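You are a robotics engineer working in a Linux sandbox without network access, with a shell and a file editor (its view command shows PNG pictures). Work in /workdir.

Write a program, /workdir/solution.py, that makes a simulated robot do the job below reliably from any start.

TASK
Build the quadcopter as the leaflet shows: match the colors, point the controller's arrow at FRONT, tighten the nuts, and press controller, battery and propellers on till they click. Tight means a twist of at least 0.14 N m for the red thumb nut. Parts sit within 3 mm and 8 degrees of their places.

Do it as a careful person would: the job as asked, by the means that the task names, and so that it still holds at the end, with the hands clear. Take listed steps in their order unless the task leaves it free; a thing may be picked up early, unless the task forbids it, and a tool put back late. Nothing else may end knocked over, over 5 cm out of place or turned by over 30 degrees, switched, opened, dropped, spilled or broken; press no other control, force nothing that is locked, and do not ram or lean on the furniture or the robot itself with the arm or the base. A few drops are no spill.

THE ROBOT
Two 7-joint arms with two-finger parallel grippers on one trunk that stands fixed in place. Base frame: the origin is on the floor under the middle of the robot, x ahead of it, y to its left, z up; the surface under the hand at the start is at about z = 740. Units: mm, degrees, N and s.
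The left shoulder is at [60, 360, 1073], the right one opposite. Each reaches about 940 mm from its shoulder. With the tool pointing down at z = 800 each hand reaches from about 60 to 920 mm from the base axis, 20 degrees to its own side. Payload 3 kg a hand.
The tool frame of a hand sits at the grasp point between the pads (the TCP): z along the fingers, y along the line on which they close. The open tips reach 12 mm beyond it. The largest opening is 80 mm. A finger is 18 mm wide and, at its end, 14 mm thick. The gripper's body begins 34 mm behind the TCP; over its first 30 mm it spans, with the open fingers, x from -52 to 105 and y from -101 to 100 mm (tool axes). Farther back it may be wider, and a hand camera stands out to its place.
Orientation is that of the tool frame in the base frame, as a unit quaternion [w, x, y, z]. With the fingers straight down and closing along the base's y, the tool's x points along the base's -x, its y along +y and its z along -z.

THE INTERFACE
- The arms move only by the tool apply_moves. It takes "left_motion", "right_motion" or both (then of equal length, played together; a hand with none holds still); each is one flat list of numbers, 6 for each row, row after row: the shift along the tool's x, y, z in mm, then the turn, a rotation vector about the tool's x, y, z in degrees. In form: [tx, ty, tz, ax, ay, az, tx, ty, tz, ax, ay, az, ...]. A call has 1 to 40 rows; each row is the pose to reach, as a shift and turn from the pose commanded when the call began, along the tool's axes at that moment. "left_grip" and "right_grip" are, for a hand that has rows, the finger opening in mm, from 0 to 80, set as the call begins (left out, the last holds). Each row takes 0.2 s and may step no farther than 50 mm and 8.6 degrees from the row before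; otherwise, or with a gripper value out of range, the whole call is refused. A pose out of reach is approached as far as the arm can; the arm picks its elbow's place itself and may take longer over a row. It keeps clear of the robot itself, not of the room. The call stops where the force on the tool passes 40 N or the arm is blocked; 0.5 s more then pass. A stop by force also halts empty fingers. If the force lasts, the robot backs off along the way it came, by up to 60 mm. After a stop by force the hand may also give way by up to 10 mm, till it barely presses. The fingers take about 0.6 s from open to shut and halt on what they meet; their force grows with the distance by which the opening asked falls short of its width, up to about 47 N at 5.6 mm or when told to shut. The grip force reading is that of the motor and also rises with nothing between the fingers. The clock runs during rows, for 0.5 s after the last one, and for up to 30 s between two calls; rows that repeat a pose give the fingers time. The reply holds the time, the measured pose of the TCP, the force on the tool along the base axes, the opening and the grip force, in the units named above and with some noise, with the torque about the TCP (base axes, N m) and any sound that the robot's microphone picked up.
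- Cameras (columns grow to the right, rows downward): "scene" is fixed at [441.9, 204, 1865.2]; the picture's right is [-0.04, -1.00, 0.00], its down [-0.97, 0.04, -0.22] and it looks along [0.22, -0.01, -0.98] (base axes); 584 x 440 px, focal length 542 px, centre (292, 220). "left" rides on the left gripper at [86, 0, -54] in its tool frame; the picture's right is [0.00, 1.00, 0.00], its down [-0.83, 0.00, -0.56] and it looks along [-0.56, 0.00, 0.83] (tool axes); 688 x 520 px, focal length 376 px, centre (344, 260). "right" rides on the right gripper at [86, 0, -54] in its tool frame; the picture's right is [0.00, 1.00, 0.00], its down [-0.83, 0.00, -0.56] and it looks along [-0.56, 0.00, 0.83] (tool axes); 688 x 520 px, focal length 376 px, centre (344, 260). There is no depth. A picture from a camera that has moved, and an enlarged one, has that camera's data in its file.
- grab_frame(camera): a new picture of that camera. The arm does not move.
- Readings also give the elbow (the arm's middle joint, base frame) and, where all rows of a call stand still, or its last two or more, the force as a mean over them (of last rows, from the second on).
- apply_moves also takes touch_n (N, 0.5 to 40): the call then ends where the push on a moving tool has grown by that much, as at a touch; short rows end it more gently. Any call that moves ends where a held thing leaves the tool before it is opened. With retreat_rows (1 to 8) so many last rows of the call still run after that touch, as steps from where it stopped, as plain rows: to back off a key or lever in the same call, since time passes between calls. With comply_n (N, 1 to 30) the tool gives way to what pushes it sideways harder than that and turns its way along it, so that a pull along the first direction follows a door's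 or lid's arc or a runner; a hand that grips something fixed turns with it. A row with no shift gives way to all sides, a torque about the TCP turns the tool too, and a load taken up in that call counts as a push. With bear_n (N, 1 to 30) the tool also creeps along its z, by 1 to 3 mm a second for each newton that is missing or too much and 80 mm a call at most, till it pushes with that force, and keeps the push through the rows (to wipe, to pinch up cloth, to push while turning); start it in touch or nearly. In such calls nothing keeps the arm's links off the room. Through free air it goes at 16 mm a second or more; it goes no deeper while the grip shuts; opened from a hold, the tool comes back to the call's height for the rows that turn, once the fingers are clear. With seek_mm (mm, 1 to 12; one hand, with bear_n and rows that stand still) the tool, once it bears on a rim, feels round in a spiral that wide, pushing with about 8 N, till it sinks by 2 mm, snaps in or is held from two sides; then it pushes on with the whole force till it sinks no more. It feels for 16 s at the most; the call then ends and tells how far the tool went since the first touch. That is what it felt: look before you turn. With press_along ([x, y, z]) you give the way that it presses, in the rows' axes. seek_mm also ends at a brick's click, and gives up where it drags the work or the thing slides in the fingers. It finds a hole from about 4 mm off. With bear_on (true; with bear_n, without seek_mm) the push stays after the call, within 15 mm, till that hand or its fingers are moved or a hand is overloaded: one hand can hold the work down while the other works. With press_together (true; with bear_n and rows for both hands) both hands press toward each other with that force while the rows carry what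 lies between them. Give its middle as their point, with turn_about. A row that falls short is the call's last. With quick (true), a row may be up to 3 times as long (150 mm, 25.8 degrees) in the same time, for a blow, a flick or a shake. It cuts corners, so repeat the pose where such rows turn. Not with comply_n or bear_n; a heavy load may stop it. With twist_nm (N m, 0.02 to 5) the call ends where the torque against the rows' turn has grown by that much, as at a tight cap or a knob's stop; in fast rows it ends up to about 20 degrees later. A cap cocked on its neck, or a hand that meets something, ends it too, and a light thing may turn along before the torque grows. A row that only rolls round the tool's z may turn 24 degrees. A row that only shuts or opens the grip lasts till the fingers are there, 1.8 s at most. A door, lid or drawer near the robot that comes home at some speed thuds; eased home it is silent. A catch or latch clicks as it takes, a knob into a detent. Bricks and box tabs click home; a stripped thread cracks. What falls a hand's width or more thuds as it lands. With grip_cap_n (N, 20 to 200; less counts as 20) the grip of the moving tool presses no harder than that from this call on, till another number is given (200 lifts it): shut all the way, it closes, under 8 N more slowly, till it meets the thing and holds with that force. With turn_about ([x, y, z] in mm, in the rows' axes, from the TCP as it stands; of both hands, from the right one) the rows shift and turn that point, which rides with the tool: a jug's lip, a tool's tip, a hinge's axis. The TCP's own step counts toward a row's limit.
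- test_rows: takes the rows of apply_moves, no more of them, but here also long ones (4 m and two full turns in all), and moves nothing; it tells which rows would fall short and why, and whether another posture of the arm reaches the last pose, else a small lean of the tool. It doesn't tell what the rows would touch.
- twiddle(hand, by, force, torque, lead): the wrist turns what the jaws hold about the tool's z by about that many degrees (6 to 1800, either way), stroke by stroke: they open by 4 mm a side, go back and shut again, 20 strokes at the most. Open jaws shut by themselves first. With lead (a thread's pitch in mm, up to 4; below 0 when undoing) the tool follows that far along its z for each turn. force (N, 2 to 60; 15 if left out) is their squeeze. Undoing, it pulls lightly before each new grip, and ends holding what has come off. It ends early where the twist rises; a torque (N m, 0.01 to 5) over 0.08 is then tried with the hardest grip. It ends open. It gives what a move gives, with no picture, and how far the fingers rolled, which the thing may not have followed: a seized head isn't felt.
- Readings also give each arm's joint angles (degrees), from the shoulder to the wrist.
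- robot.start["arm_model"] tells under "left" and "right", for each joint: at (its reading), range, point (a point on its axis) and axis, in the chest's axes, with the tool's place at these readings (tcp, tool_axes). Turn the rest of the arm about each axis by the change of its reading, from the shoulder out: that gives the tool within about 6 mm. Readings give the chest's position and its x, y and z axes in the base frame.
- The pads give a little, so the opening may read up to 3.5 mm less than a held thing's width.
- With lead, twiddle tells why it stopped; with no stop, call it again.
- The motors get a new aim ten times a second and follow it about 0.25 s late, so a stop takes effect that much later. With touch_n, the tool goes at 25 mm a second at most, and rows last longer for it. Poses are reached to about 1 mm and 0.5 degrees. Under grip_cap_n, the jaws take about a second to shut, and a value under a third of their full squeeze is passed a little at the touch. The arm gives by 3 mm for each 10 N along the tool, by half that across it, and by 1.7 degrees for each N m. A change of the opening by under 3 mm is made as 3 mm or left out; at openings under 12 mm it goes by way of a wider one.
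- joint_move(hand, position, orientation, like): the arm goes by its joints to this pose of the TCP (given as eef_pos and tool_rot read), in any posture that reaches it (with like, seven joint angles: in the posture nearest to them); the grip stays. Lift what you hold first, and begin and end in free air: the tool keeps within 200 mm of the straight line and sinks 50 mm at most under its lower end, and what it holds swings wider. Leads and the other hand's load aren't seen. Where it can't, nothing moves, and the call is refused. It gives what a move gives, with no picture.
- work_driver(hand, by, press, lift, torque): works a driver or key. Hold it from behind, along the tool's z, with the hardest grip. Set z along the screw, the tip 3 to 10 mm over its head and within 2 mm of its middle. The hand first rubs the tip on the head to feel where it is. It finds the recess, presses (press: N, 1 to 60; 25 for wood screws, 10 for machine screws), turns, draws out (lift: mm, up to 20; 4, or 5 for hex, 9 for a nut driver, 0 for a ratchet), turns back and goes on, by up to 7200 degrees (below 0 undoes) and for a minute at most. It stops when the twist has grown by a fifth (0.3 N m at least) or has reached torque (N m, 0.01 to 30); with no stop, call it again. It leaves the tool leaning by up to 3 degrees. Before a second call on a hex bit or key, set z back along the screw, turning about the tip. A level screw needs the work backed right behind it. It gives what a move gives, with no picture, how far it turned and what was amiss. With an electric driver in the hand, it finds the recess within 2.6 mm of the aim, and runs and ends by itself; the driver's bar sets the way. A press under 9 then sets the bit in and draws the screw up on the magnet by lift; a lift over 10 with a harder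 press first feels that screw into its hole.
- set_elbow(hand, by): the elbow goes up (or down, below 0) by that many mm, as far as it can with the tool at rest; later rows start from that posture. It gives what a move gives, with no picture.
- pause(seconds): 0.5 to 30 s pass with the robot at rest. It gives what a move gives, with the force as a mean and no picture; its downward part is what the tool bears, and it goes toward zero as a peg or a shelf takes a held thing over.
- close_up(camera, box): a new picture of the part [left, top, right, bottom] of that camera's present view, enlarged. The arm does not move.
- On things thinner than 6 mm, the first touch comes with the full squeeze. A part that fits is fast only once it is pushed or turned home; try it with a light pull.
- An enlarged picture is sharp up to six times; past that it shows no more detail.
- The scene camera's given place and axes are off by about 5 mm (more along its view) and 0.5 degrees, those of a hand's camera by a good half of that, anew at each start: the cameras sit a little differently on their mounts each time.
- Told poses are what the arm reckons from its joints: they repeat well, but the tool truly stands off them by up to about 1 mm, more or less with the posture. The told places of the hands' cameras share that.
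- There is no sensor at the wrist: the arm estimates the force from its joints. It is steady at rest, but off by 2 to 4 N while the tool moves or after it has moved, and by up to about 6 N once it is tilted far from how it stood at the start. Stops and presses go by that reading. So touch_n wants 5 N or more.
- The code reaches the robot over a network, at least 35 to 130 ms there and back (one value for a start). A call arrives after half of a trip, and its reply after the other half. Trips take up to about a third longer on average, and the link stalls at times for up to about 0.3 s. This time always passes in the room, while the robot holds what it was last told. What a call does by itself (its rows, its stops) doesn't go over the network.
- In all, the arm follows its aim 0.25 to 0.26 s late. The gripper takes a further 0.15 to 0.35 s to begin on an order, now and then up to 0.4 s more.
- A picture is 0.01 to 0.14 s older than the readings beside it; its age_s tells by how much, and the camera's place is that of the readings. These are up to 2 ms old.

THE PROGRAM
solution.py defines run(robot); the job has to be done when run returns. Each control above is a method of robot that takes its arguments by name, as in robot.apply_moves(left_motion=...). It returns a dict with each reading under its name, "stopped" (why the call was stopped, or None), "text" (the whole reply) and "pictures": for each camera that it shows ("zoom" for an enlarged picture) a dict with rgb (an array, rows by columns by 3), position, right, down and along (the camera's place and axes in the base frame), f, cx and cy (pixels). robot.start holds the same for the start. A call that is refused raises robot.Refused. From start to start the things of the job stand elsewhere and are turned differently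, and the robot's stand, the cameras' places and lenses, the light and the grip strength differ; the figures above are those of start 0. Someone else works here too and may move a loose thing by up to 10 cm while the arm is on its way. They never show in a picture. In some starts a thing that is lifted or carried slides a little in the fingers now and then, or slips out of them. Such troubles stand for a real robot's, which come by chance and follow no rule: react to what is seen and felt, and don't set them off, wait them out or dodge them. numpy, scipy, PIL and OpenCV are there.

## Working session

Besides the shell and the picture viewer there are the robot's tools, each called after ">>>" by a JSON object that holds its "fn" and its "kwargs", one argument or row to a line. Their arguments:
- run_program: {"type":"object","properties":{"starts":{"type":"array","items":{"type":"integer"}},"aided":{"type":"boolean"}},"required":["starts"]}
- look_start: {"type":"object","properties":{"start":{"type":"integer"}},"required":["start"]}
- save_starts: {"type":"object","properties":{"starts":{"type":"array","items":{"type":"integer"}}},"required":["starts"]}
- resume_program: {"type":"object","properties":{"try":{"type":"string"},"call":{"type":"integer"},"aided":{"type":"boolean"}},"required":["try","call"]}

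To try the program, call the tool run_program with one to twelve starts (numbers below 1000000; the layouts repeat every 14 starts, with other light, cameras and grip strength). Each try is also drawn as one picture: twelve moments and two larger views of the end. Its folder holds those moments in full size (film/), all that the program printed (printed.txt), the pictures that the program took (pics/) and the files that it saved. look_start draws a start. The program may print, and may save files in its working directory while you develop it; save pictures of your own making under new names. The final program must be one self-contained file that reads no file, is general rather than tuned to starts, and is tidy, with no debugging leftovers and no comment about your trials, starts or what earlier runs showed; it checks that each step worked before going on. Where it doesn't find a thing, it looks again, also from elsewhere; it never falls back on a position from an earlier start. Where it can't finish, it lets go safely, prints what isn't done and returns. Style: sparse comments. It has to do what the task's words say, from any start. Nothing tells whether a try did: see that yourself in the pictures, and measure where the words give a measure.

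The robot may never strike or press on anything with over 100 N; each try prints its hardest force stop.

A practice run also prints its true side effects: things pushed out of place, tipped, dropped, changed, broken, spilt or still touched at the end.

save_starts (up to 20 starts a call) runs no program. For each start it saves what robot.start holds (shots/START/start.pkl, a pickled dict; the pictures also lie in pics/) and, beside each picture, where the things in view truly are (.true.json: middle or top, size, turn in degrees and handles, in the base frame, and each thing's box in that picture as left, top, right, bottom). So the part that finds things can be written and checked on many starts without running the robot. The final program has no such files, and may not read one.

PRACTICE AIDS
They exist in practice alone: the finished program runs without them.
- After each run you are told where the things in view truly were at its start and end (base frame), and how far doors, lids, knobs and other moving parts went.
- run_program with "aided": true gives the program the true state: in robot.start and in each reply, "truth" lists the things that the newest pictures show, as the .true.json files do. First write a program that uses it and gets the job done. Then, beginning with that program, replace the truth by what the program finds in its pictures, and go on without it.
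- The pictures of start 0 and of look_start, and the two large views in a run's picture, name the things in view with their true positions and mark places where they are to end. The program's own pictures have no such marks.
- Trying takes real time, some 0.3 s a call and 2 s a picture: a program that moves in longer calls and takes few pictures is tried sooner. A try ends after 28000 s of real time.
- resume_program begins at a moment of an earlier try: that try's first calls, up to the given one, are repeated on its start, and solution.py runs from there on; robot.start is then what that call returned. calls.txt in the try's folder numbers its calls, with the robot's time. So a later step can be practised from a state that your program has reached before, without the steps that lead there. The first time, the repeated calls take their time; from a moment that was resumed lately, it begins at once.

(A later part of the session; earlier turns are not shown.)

```bash
cd /workdir && wc -l src/*.py x/*.py && ls runs | tail -8
```

```text
   82 src/a_geom.py
  135 src/b_shape.py
  166 src/c_models.py
  254 src/d_vision.py
  296 src/e_detect.py
  171 src/f_robot.py
  233 src/g_plan.py
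  156 src/h_scene.py
  139 src/i_job.py
   59 x/dev.py
   10 x/e1.py
    5 x/e2.py
   38 x/e3.py
   21 x/survey.py
 1765 total
008_start9
009_start5
010_start5
011_start5
012_start5
013_start5
014_start5
015_start5
```

```bash
cd /workdir && cat src/a_geom.py src/b_shape.py src/c_models.py
```

```text
import functools
import itertools

import cv2
import numpy as np
from scipy import ndimage
from scipy.spatial.transform import Rotation

X, Y, Z = np.eye(3)


def unit(v):
    v = np.asarray(v, float)
    return v / np.maximum(np.linalg.norm(v, axis=-1, keepdims=True), 1e-9)


def turn(axis, degrees):
    return Rotation.from_rotvec(unit(axis) * np.radians(degrees)).as_matrix()


def pose(p=(0, 0, 0), R=None):
    T = np.eye(4)
    T[:3, 3] = p
    if R is not None:
        T[:3, :3] = R
    return T


def flat(x=0, y=0, z=0, yaw=0):
    return pose((x, y, z), turn(Z, yaw))


def inverse(T):
    return np.linalg.inv(T)


def apply(T, P):
    return np.asarray(P, float) @ T[:3, :3].T + T[:3, 3]


def shifted(T, d):
    return pose(T[:3, 3] + d, T[:3, :3])


def twist(d):
    """Pose from a shift in mm and a rotation vector in degrees."""
    return pose(d[:3], Rotation.from_rotvec(np.radians(d[3:])).as_matrix())


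def untwist(T):
    return np.r_[T[:3, 3], np.degrees(Rotation.from_matrix(T[:3, :3]).as_rotvec())]


def distance(A, B):
    return float(np.linalg.norm(A[:3, 3] - B[:3, 3]))


def angle(A, B):
    return float(np.linalg.norm(untwist(inverse(A) @ B)[3:]))


def heading(v):
    return float(np.degrees(np.arctan2(v[1], v[0])))


def tilt(T):
    return float(np.degrees(np.arccos(np.clip(T[2, 2], -1, 1))))


def wrap(a, period=360):
    return (a + period / 2) % period - period / 2


def grid(*axes):
    return np.stack(np.meshgrid(*axes, indexing="ij"), -1).reshape(-1, len(axes)).astype(float)


def circle(n):
    a = (np.arange(n) + 0.5) * 2 * np.pi / n
    return np.c_[np.cos(a), np.sin(a), np.zeros(n)]


NONE, ORANGE, BLUE, RED, YELLOW, GREEN, WHITE, BLACK, GREY, METAL, HOLE, WOOD, TABLE, ROBOT = range(14)


class Shape:
    """A union of convex solids, with points sampled along its edges."""

    def __init__(self):
        self.solids, self.rods, self.lines, self.points = [], [], [], []

    def solid(self, corners, normals, offsets, colour):
        middle = (corners.min(0) + corners.max(0)) / 2
        radius = np.linalg.norm(corners - middle, axis=1).max()
        self.solids.append((normals, offsets, colour, middle, radius))
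        self.points.append(corners)

    def line(self, a, b, step=2.0):
        length = np.linalg.norm(b - a)
        n = max(1, int(round(length / step)))
        s = (np.arange(n)[:, None] + 0.5) / n
        self.lines.append(np.c_[a + s * (b - a), np.tile(unit(b - a), (n, 1))])

    def prism(self, outline, z0, z1, colour, at=np.eye(4), edges=True):
        """Outline counter-clockwise; z0 == z1 makes a painted mark."""
        outline = np.asarray(outline, float)
        painted = z0 == z1
        low, top = (apply(at, np.c_[outline, np.full(len(outline), z)]) for z in (z0, z1 + 0.02 * painted))
        up = at[:3, 2]
        sides = unit(np.cross(np.roll(low, -1, 0) - low, up))
        normals = np.r_[sides, [up, -up]]
        self.solid(np.r_[low, top], normals, (normals * np.r_[low, top[:1], low[:1]]).sum(1), colour)
        for i in range(len(outline) if edges else 0):
            self.line(top[i - 1], top[i])
            if not painted:
                self.line(low[i - 1], low[i])
                if sides[i - 1] @ sides[i] < 0.7:
                    self.line(low[i], top[i])

    def box(self, x0, x1, y0, y1, z0, z1, colour, at=np.eye(4), edges=True):
        self.prism([(x0, y0), (x1, y0), (x1, y1), (x0, y1)], z0, z1, colour, at, edges)

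    def rod(self, x, y, z0, z1, r0, colour, r1=None, rims=(0, 1)):
        """An upright cylinder or cone; z0 == z1 makes a painted disc."""
        r1 = r0 if r1 is None else r1
        ends = np.array([[x, y, z0], [x, y, z1 + 0.02 * (z0 == z1)]], float)
        out = circle(16)
        sides = unit(out + Z * (r0 - r1) / (ends[1, 2] - z0))
        low, top = ends[0] + out * r0 * 0.99, ends[1] + out * r1 * 0.99
        normals = np.r_[sides, [Z, -Z]]
        self.solid(np.r_[low, top], normals, (normals * np.r_[low, top[:1], low[:1]]).sum(1), colour)
        for i in rims if z1 > z0 else (1,):
            r = (r0, r1)[i]
            out = circle(int(np.clip(r * 3.5, 12, 40)))
            self.lines.append(np.c_[ends[i] + out * r, np.cross(Z, out)])
        if z1 - z0 > 1.5:
            self.rods.append((ends, r0, r1))

    def encloses(self, P, margin=0.0):
        return np.any([(P @ normals.T - offsets).max(1) < margin for normals, offsets, *_ in self.solids], axis=0)

    def skin(self):
        """Points spread evenly over the surface in random order, with their normals and colours."""
        rng, faces = np.random.default_rng(0), []
        for corners, (normals, _, colour, *_) in zip(self.points, self.solids):
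            low, top = np.split(corners, 2)
            for i in range(len(low)):
                j = (i + 1) % len(low)
                faces += [(low[i], low[j], top[j], normals[i], colour), (low[i], top[i], top[j], normals[i], colour),
                          (top[i], top[j], top.mean(0), normals[-2], colour),
                          (low[i], low[j], low.mean(0), normals[-1], colour)]
        a, b, c, normal, colour = map(np.array, zip(*faces))
        area = np.linalg.norm(np.cross(b - a, c - a), axis=1) / 2
        i = rng.choice(len(area), int(np.clip(area.sum() / 10, 400, 6000)), p=area / area.sum())
        mix = rng.dirichlet([1, 1, 1], len(i))
        P = a[i] * mix[:, :1] + b[i] * mix[:, 1:2] + c[i] * mix[:, 2:]
        open_air = ~self.encloses(P + 0.01 * normal[i])
        return P[open_air], normal[i][open_air], colour[i][open_air]

    def corners(self):
        return np.concatenate(self.points)

    def middle(self):
        return (self.corners.min(0) + self.corners.max(0)) / 2

    def balls(self):
        return np.array([solid[3] for solid in self.solids]).reshape(-1, 3), np.array([solid[4] for solid in self.solids])

    def cloud(self):
        return np.concatenate([self.skin[0], self.corners] + [line[::2, :3] for line in self.lines])

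    def edges(self, eye):
        """Points and tangents of the sharp edges and of the rods' outlines as seen from eye."""
        found = list(self.lines)
        for ends, r0, r1 in self.rods:
            d, height = eye - ends[0], ends[1, 2] - ends[0, 2]
            c = (r0 + (r1 - r0) * d[2] / height) / max(np.hypot(d[0], d[1]), 1e-6)
            if abs(c) < 0.95:
                n = max(2, int(round(height / 1.5)))
                s = (np.arange(n)[:, None] + 0.5) / n
                for a in np.arctan2(d[1], d[0]) + np.array([-1, 1]) * np.arccos(c):
                    out = np.array([np.cos(a), np.sin(a), 0])
                    low, top = ends[0] + out * r0, ends[1] + out * r1
                    found.append(np.c_[low + s * (top - low), np.tile(unit(top - low), (n, 1))])
        found = np.concatenate(found)
        return found[:, :3], found[:, 3:]


def cast(eye, rays, bodies):
    """Distance and colour of the first hit along each ray; bodies are (shape, pose) pairs."""
    depth, colour = np.full(len(rays), np.inf), np.zeros(len(rays), int)
    for shape, T in bodies:
        o, d = (eye - T[:3, 3]) @ T[:3, :3], rays @ T[:3, :3]
        middles, radii = shape.balls
        near = ((middles - o) @ d.T) ** 2 > (((middles - o) ** 2).sum(1) - radii ** 2)[:, None]
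        for k in np.flatnonzero(near.any(1)):
            normals, offsets, paint, *_ = shape.solids[k]
            i = np.flatnonzero(near[k])
            slope = normals @ d[i].T + 1e-12
            t = (offsets - normals @ o)[:, None] / slope
            enter, leave = np.where(slope < 0, t, -np.inf).max(0), np.where(slope < 0, np.inf, t).min(0)
            hit = (enter < leave) & (enter > 0) & (enter < depth[i])
            depth[i[hit]], colour[i[hit]] = enter[hit], paint
    return depth, colour


def rounded(half_x, half_y, radius, n=4):
    a = np.linspace(0, np.pi / 2, n + 1)
    return [(sx * (half_x - radius) + radius * np.cos(b), sy * (half_y - radius) + radius * np.sin(b))
            for k, (sx, sy) in enumerate([(1, 1), (-1, 1), (-1, -1), (1, -1)]) for b in a + k * np.pi / 2]


POST, PIN, MOTOR = 45.0, 24.0, 115.0
CORNERS = (45, 135, 225, 315)


def around(radius, degrees):
    return radius * turn(Z, degrees)[:2, 0]


def plate_shape(front_left, front_right):
    """FRONT is along x."""
    s = Shape()
    s.patches = front_left, front_right
    s.prism(rounded(43.7, 43.7, 11.5), 19.8, 24, BLACK)
    for a in CORNERS:
        s.rod(*around(POST, a), 0, 19.8, 6.9, BLACK, rims=(0,))
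        s.rod(*around(POST, a), 24, 63.5, 2.85, METAL, rims=(0,))
        s.rod(*around(POST, a), 63.5, 64.9, 2.85, METAL, 2, rims=(1,))
        s.rod(*around(PIN, a), 24, 29.8, 1.9, METAL)
        s.prism([(13.9, -12.1), (50, -12.1), (55.8, 0), (50, 12.1), (13.9, 12.1)], 24, 24,
                s.patches[a // 90 % 2], flat(yaw=a))
    s.box(-7.9, 7.9, -7.9, 7.9, 24, 32.2, BLACK)
    s.box(-4.85, 4.85, -4.85, 4.85, 32.2, 38.3, GREY)
    s.prism([(24, -5.6), (32.3, 0), (24, 5.6)], 24, 24, WHITE)
    return s


def arm_shape(colour):
    """The motor's axis is z and the bar runs along -x."""
    s = Shape()
    s.box(-98.8, -13, -8.9, 8.9, 24.1, 31.9, colour)
    s.rod(0, 0, 0.3, 24.1, 5.85, colour, rims=(0,))
    s.rod(0, 0, 24.1, 31.9, 15.9, colour)
    s.rod(0, 0, 31.9, 34.6, 13.8, BLACK, rims=(0,))
    s.rod(0, 0, 34.6, 36.7, 13.8, METAL)
    s.rod(0, 0, 36.7, 48.3, 13.8, BLACK, rims=())
    s.rod(0, 0, 48.3, 49.9, 13.8, BLACK, 12.4)
    s.rod(0, 0, 49.9, 58, 2.45, METAL, rims=(0,))
    s.rod(0, 0, 58, 58.9, 2.45, METAL, 1.7, rims=(1,))
    for z in (24.05, 31.9):
        s.rod(POST - MOTOR, 0, z, z, 3.5, HOLE)
        s.rod(PIN - MOTOR, 0, z, z, 2.55, HOLE)
    return s


def controller_shape():
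    """The arrow points along x."""
    s = Shape()
    s.box(-19.7, 19.7, -19.7, 19.7, 0.1, 11.9, GREEN)
    s.prism([(1.3, -13.1), (16.7, 0), (1.3, 13.1)], 11.9, 11.9, WHITE)
    s.box(-15.2, 1.3, -4.5, 4.5, 11.9, 11.9, WHITE)
    return s


def spacer_shape():
    s = Shape()
    s.rod(0, 0, 0.2, 19.7, 6.45, METAL)
    for z in (0.15, 19.7):
        s.rod(0, 0, z, z, 3.35, HOLE)
    return s


def deck_shape():
    """The bay is long along x."""
    s = Shape()
    s.box(-41.8, 41.8, -41.8, 41.8, 0.1, 3, BLACK)
    for a in CORNERS:
        s.rod(*around(POST, a), 3, 3, 3.5, HOLE)
    for a in (0, 180):
        s.box(-38.2, 38.2, 17.4, 20.3, 3, 11.9, GREY, flat(yaw=a))
        s.box(35.3, 38.2, -17.4, 17.4, 3, 11.9, GREY, flat(yaw=a))
    return s


def nut_shape():
    s = Shape()
    s.rod(0, 0, 0.1, 8.5, 7.35, RED, rims=(0,))
    s.rod(0, 0, 8.5, 19.9, 10.75, RED)
    for z in (0.05, 19.9):
        s.rod(0, 0, z, z, 3.25, HOLE)
    return s


def battery_shape():
    s = Shape()
    s.box(-34.75, 34.75, -16.8, 16.8, 0.1, 23, YELLOW)
    return s


def propeller_shape(colour):
    """The blades lie along x."""
    s = Shape()
    s.rod(0, 0, 0.1, 13.3, 6.85, colour, rims=(0,))
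    s.rod(0, 0, 13.3, 16.9, 6.85, colour, 4.9, rims=(1,))
    side = [(6.5, 2.8), (12, 4.2), (20, 5.9), (30, 6.3), (40, 5.5), (47, 3.8), (50.9, 1)]
    outline = [(x, -y) for x, y in side] + side[::-1]
    for a in (0, 180):
        s.prism(outline, -0.3, 0.3, colour, flat(0, 0, 4.2, a) @ pose(R=turn(X, -18 if colour == ORANGE else 18)))
    return s


def board_shape(rack):
    s = Shape()
    s.prism(rounded(129.4, 129.4, 9), 0, 8, WOOD)
    for x, y in [(-70, 102 - 44 * i) if rack else (70, 87 - 58 * i) for i in range(4)]:
        s.rod(x, y, 8, 17, 2.7, WOOD, rims=())
    if rack:
        s.box(4.5, 15.5, -114.5, 114.5, 8, 32, WOOD)
    return s


class Kind:
    """A sort of part: its telling colour, how many there are, its ways to rest besides upright and the turn that leaves it alike."""

    def __init__(self, name, shape, colour, count, rests, period=360, wobble=6):
        self.name, self.shape, self.colour, self.count, self.period = name, shape, colour, count, period
        self.wobble, self.rests = wobble, [turn(Y, pitch) @ turn(X, roll) for roll, pitch in [(0, 0)] + rests]


COLOUR_NAMES = {BLUE: "blue", ORANGE: "orange"}
ARM_RESTS = [(0, -14), (97, -4), (-97, -4), (125, -10), (-125, -10), (70, -8), (-70, -8), (180, -15)]
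PLATE = Kind("plate", plate_shape(BLUE, ORANGE), BLUE, 1, [])
ARMS = {c: Kind(f"{name} arm", arm_shape(c), c, 2, ARM_RESTS) for c, name in COLOUR_NAMES.items()}
CONTROLLER = Kind("controller", controller_shape(), GREEN, 1, [(9, 0), (90, 0), (-90, 0), (0, 90), (0, -90), (180, 0)])
SPACER = Kind("spacer", spacer_shape(), METAL, 4, [(90, 0)], 15, 1)
DECK = Kind("deck", deck_shape(), METAL, 1, [(6, 0)], 180)
NUT = Kind("nut", nut_shape(), RED, 4, [(75, 0), (180, 0)], 15)
BATTERY = Kind("battery", battery_shape(), YELLOW, 1, [(9, 0), (90, 0)], 180)
PROPELLERS = {c: Kind(f"{name} propeller", propeller_shape(c), c, 2, [(90, 0), (180, 7)], 180)
              for c, name in COLOUR_NAMES.items()}
KINDS = [PLATE, *ARMS.values(), CONTROLLER, BATTERY, NUT, *PROPELLERS.values(), DECK, SPACER]

FINGER_LINES = np.array([
    [8.45, 0, -4.59, 8.61, 8.36, -4.75], [-8.87, 0.12, -4.69, -8.89, 7.69, -4.89], [8.48, 9.42, 9.48, 8.55, 9.37, -4.25],
    [8.34, 14.26, 9.09, 8.56, 14.31, -4.27], [7.63, 0, 10.98, 7.67, 13.52, 11.24], [8.5, 7.96, -5.17, -8.5, 7.98, -5.14],
    [-9.29, 7.93, -5.06, -10.03, 13.42, -14.71], [8.65, 15.56, -5.07, 9.39, 20.44, -13.52],
    [-9.06, -0.06, 1.78, -9.06, 0.01, -4.06]]).reshape(-1, 2, 3)
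NOMINAL_MOUNT = twist(np.array([86, 0, -54, -26.8, -26.8, 87.07]))


def finger_lines(width):
    """The fingers' edges that their own camera sees."""
    s = Shape()
    for side in (1, -1):
        for a, b in (FINGER_LINES + Y * width / 2) * (1, side, 1):
            s.line(a, b, 1.0)
    return s


def gripper_boxes(width):
    """Boxes (x0, x1, y0, y1, z0, z1) round the gripper, in the tool frame; the first six are the fingers."""
    w = width / 2
    fingers = [(-9, 9, w, w + 14.5, -5, 12), (-10, 10, w + 7, w + 22, -16, -5), (-11, 11, w + 12, w + 28, -34, -16)]
    fingers += [(x0, x1, -y1, -y0, z0, z1) for x0, x1, y0, y1, z0, z1 in fingers]
    return np.array(fingers + [
        (-16, 16, -98, 98, -44, -34), (-23, 23, -103, 103, -100, -44), (-53, -28, -17, 17, -86, -44),
        (74, 105, -17, 17, -80, -48), (23, 80, -8, 8, -100, -64), (-46, 46, -46, 46, -200, -94)], float)


@functools.lru_cache(maxsize=None)
def gripper_shape(width):
    s = Shape()
    for box in gripper_boxes(width):
        s.box(*box, ROBOT, edges=False)
    return s
```

```bash
cd /workdir && cat src/d_vision.py
```

```text
def ramp(v, zero, one):
    return np.clip((v - zero) / (one - zero), 0, 1)


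def likeness(rgb, colour):
    """How well pixels, balanced so that the table is a grey of 150, match a colour; 0 to 1."""
    r, g, b = np.moveaxis(np.log(np.maximum(rgb, 0) + 10), -1, 0)
    light = rgb.max(-1)
    if colour == ORANGE:
        return ramp(r - g, 0.42, 0.6) * ramp(g - b, 0.25, 0.45) * ramp(r - b, 0.85, 1.15) * ramp(r - g, 1.55, 1.3)
    if colour == BLUE:
        return ramp(b - g, 0.18, 0.35) * ramp(b - r, 0.4, 0.65)
    if colour == RED:
        return ramp(r - g, 0.95, 1.25) * ramp(g - b, 0.5, 0.3)
    if colour == YELLOW:
        return ramp(g - b, 0.65, 0.9) * ramp(r - g, 0.55, 0.42) * ramp(r - g, -0.15, 0)
    if colour == GREEN:
        return ramp(g - r, 0.3, 0.55) * ramp(g - b, 0.18, 0.35)
    if colour == WOOD:
        return ramp(r - g, 0.1, 0.16) * ramp(r - g, 0.56, 0.46) * ramp(g - b, 0.16, 0.26) * ramp(g - b, 0.9, 0.7)
    chroma = np.maximum(np.maximum(r, g), b) - np.minimum(np.minimum(r, g), b)
    if colour == TABLE:
        return ramp(chroma, 0.11, 0.07) * ramp(light, 70, 90) * ramp(light, 190, 175)
    pale = ramp(chroma, 0.6, 0.35)
    return pale * {WHITE: ramp(light, 140, 165), BLACK: ramp(light, 125, 85)}.get(colour, 1)


class Body:
    def __init__(self, shape, T, kind=None):
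        self.shape, self.T, self.kind = shape, T, kind

    @property
    def middle(self):
        return apply(self.T, self.shape.middle)

    @property
    def cloud(self):
        return apply(self.T, self.shape.cloud)


class View:
    """A picture with its camera's pose T (axes right, down, along) and what blocks its sight."""

    def __init__(self, picture, T, tint, blockers=()):
        rgb = picture["rgb"].astype(np.float32)
        rgb = (rgb + 0.0075 * np.maximum(rgb - 170, 0) ** 2) * np.float32(tint)  # undoes the squeezed highlights
        few = rgb[::4, ::4].reshape(-1, 3)
        grey = few[(np.ptp(np.log(few + 10), axis=1) < 0.06) & (few[:, 1] > 0.75 * few.mean()), 1]
        self.rgb = rgb * np.float32(150 / (np.median(grey) if len(grey) > 0.1 * len(few) else 1.2 * few.mean()))
        self.T, self.f, self.blockers = T, picture["f"], list(blockers)
        self.centre = np.array([picture["cx"], picture["cy"]]) - 0.5
        self.size = np.array(self.rgb.shape[1::-1])
        self.maps = {}

    @property
    def eye(self):
        return self.T[:3, 3]

    def project(self, P):
        c = (np.asarray(P, float) - self.eye) @ self.T[:3, :3]
        return c[..., :2] / np.maximum(c[..., 2:], 1) * self.f + self.centre

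    def rays(self, uv):
        xy = (np.asarray(uv, float) - self.centre) / self.f
        return unit(np.concatenate([xy, np.ones_like(xy[..., :1])], -1)) @ self.T[:3, :3].T

    def ground(self, uv, z):
        d = self.rays(uv)
        return self.eye + d * (z - self.eye[2]) / np.minimum(d[..., 2:], -1e-3)

    def inside(self, uv, margin=0):
        return ((uv >= margin) & (uv <= self.size - 1 - margin)).all(-1)

    def square(self, mm):
        """A kernel about that wide on the table."""
        far = (self.eye[2] - 750) / max(-self.T[2, 2], 0.3)
        return np.ones((2 * int(mm / 2 * self.f / far + 0.5) + 1,) * 2, np.uint8)

    def map(self, colour):
        """Likeness of each pixel to a colour. Metal mirrors its surroundings: any colourless oddity counts for it."""
        if colour not in self.maps and colour == METAL:
            grey = np.clip(self.rgb[..., 1], 0, 255).astype(np.uint8)
            contrast = cv2.absdiff(grey, cv2.medianBlur(grey, min(len(self.square(34)), 199)))
            odd = np.maximum(1 - self.map(TABLE), ramp(contrast.astype(np.float32), 22, 38))
            self.maps[METAL] = cv2.morphologyEx(odd * self.map(GREY) * (1 - self.map(WOOD)), cv2.MORPH_CLOSE, self.square(3))
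        elif colour not in self.maps:
            self.maps[colour] = likeness(cv2.GaussianBlur(self.rgb, (0, 0), 0.7), colour)
        return self.maps[colour]

    def blocked(self):
        return self.cover(self.blockers, 2)

    def cover(self, solids, grow=0):
        """The pixels that (shape, pose) pairs cover."""
        mask = np.zeros(self.rgb.shape[:2], np.uint8)
        for shape, T in solids:
            for corners in shape.points:
                P = apply(T, corners)
                if ((P - self.eye) @ self.T[:3, 2]).min() > 10:
                    cv2.fillConvexPoly(mask, cv2.convexHull(np.rint(self.project(P)).astype(np.int32)), 1)
        return cv2.dilate(mask, np.ones((2 * grow + 1,) * 2, np.uint8)) > 0

    def pick(self, image, P):
        """The image's values where points show, and 0 outside it."""
        uv = self.project(P)
        i = np.clip(np.rint(uv), 0, self.size - 1).astype(int)
        return image[i[..., 1], i[..., 0]] * self.inside(uv)

    def sample(self, uv):
        rows = uv.reshape(len(uv), -1, 2).astype(np.float32)
        found = cv2.remap(self.rgb, rows, None, cv2.INTER_LINEAR, borderMode=cv2.BORDER_REPLICATE)
        return found.reshape(uv.shape[:-1] + (3,))


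class Contour:
    """The visible edge points of a body in a view, each with the evidence for an edge along its normal."""

    def __init__(self, body, view, scene, reach):
        self.body, self.view = body, view
        P, tangent = body.shape.edges(apply(inverse(body.T), view.eye))
        P, tangent = apply(body.T, P), tangent @ body.T[:3, :3].T
        uv = view.project(P)
        along = view.project(P + 0.1 * tangent) - uv
        span = np.linalg.norm(P - view.eye, axis=1)
        self.scale = view.f / np.median(span)
        i = np.flatnonzero(view.inside(uv, 4) & (np.linalg.norm(along, axis=1) > 0.025 * self.scale))
        solids = [(b.shape, b.T) for b in scene] + view.blockers
        i = i[cast(view.eye, unit(P[i] - view.eye), solids)[0] > span[i] - 0.6]
        along = unit(along[i])
        normal = np.c_[along[:, 1], -along[:, 0]]
        gap = max(2.0, 0.45 * self.scale)
        sides = cast(view.eye, view.rays(np.r_[uv[i] - gap * normal, uv[i] + gap * normal]), solids)[1].reshape(2, -1)
        keep = (sides != ROBOT).all(0)
        self.index, self.normal, along, sides = i[keep], normal[keep], along[keep], sides[:, keep]
        self.P, self.uv = P[self.index], uv[self.index]
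        self.count = len(self.P)
        if not self.count:
            return
        half = int(np.clip(reach * self.scale, 3, 70))
        self.offsets = np.arange(-half, half + 1.0)
        steps = np.arange(-half - 4, half + 5)[None, :, None, None]
        spread = np.array([-1, 0, 1])[None, None, :, None] * max(1.0, 0.4 * self.scale)
        profile = view.sample(self.uv[:, None, None] + steps * self.normal[:, None, None]
                              + spread * along[:, None, None]).mean(2)
        self.slope = np.linalg.norm(ndimage.gaussian_filter1d(profile, 1.0, axis=1, order=1), axis=2)[:, 4:-4]
        self.score = self.slope / (self.slope + 5)
        same = sides[0] == sides[1]
        for colour in range(ORANGE, GREY):
            for side in (0, 1):
                k = np.flatnonzero(sides[side] == colour)
                if len(k):
                    like = likeness(profile[k], colour)
                    near, far = (like[:, 1:-7], like[:, 7:-1])[::1 - 2 * side]
                    vague = same[k] | (colour >= WHITE) & np.isin(sides[1 - side, k], (NONE, GREY, METAL, HOLE))
                    self.score[k] *= 0.2 + 0.8 * near * np.where(vague[:, None], 1, 1 - far)
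        self.weight = np.where(same, 0.25, 1.0)

    def jacobian(self, frame):
        """Pixels along each normal for each mm and degree of a twist in frame."""
        R = self.view.T[:3, :3]
        c = (self.P - self.view.eye) @ R
        pull = np.c_[self.normal, -(self.normal * c[:, :2]).sum(1) / c[:, 2]] * self.view.f / c[:, 2:] @ R.T
        axes = frame[:3, :3]
        return np.c_[pull @ axes, np.radians(np.cross(self.P - frame[:3, 3], pull)) @ axes]

    def match(self, expected, width):
        """Offset and strength of the best edge near the expected offsets."""
        g = self.slope
        peak = np.zeros_like(g, bool)
        peak[:, 1:-1] = (g[:, 1:-1] >= g[:, :-2]) & (g[:, 1:-1] > g[:, 2:])
        near = np.exp(-0.5 * ((self.offsets - expected[:, None]) / width) ** 2)
        k = np.clip((self.score * peak * near).argmax(1), 1, g.shape[1] - 2)
        i = np.arange(self.count)
        a, b, c = g[i, k - 1], g[i, k], g[i, k + 1]
        fine = np.clip(0.5 * (a - c) / np.minimum(a - 2 * b + c, -1e-6), -0.5, 0.5)
        return self.offsets[k] + fine, self.score[i, k] * peak[i, k]


class Freedom:
    """One unknown twist with its prior spread, shared by (body or view, frame) pairs."""

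    def __init__(self, sigma, members):
        self.sigma, self.members, self.total = np.maximum(sigma, 1e-3), members, np.zeros(6)

    def move(self, d):
        self.total += d
        for thing, frame in self.members:
            thing.T = frame @ twist(d) @ inverse(frame) @ thing.T

    def jacobian(self, contour):
        J = np.zeros((contour.count, 6))
        for thing, frame in self.members:
            if thing is contour.body or thing is contour.view:
                J += contour.jacobian(frame) * (1 if thing is contour.body else -1)
        return J


def search(contours, jacobians, sigma, start, rng):
    """The twist under which the most edge evidence lines up, by shrinking random search."""
    tables = [ndimage.maximum_filter1d(c.score, 2 * int(0.3 * c.scale + 0.5) + 1, axis=1) * c.weight[:, None]
              for c in contours]
    best = np.zeros((1, len(sigma)))
    for spread in (1.0, 0.5, 0.25, 0.12, 0.06):
        D = np.r_[best, best[rng.integers(len(best), size=700)] + rng.normal(size=(700, len(sigma))) * sigma * spread]
        total = np.zeros(len(D))
        for c, J, table in zip(contours, jacobians, tables):
            i = np.arange(0, c.count, 1 + c.count // 400)
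            k = np.clip(np.rint(D @ J[i].T - c.offsets[0]), 0, table.shape[1] - 1).astype(int)
            blurred = ndimage.gaussian_filter1d(table[i], max(0.3, spread * c.scale), axis=1)
            blurred[:, [0, -1]] = 0
            total += blurred[np.arange(len(i)), k].sum(1) * c.count / len(i)
        total *= 1 - 0.004 * (((D + start) / sigma) ** 2).sum(1)
        best = D[np.argsort(-total)[:12]]
    return best[0]


def fit(bodies, views, freedoms, others=(), reach=4.0):
    """Moves the freedoms till the bodies' edges lie on the pictures' edges; gives the contours with their agreement."""
    rng = np.random.default_rng(0)
    sigma = np.concatenate([f.sigma for f in freedoms])
    scene = list(bodies) + list(others)
    for span in [r for r in (reach, reach / 2.5) if r > 2] + [1.5, 1.0]:
        contours = [c for c in (Contour(b, v, scene, span) for b in bodies for v in views) if c.count]
        if not contours:
            break
        jacobians = [np.hstack([f.jacobian(c) for f in freedoms]) for c in contours]
        start = np.concatenate([f.total for f in freedoms])
        d = np.zeros(len(sigma))
        if span > 2:
            d = search(contours, jacobians, sigma * span / reach, start * span / reach, rng)
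        for _ in range(5):
            H, rhs = np.diag(sigma ** -2.0), -(start + d) / sigma ** 2
            for c, J in zip(contours, jacobians):
                noise = max(0.6, 0.15 * c.scale)
                offset, strength = c.match(J @ d, noise * (3 + span))
                c.error = offset - J @ d
                c.trust = c.weight * strength / (1 + (c.error / (noise * (0.5 + span / 2))) ** 2) ** 2
                c.agree = ramp(strength, 0.12, 0.35) * (np.abs(c.error) < 2.2 * noise)
                w = c.trust / (2 * noise) ** 2
                H += J.T @ (J * w[:, None])
                rhs += J.T @ (c.error * w)
            d += np.linalg.solve(H, rhs)
        for freedom, part in zip(freedoms, d.reshape(-1, 6)):
            freedom.move(part)
    return contours


def agreement(contours, body=None, view=None):
    """The share of the edge points that the pictures confirm."""
    chosen = [c for c in contours if body in (None, c.body) and view in (None, c.view)]
    return sum(c.agree @ c.weight for c in chosen) / (sum(c.weight.sum() for c in chosen) + 3)
```

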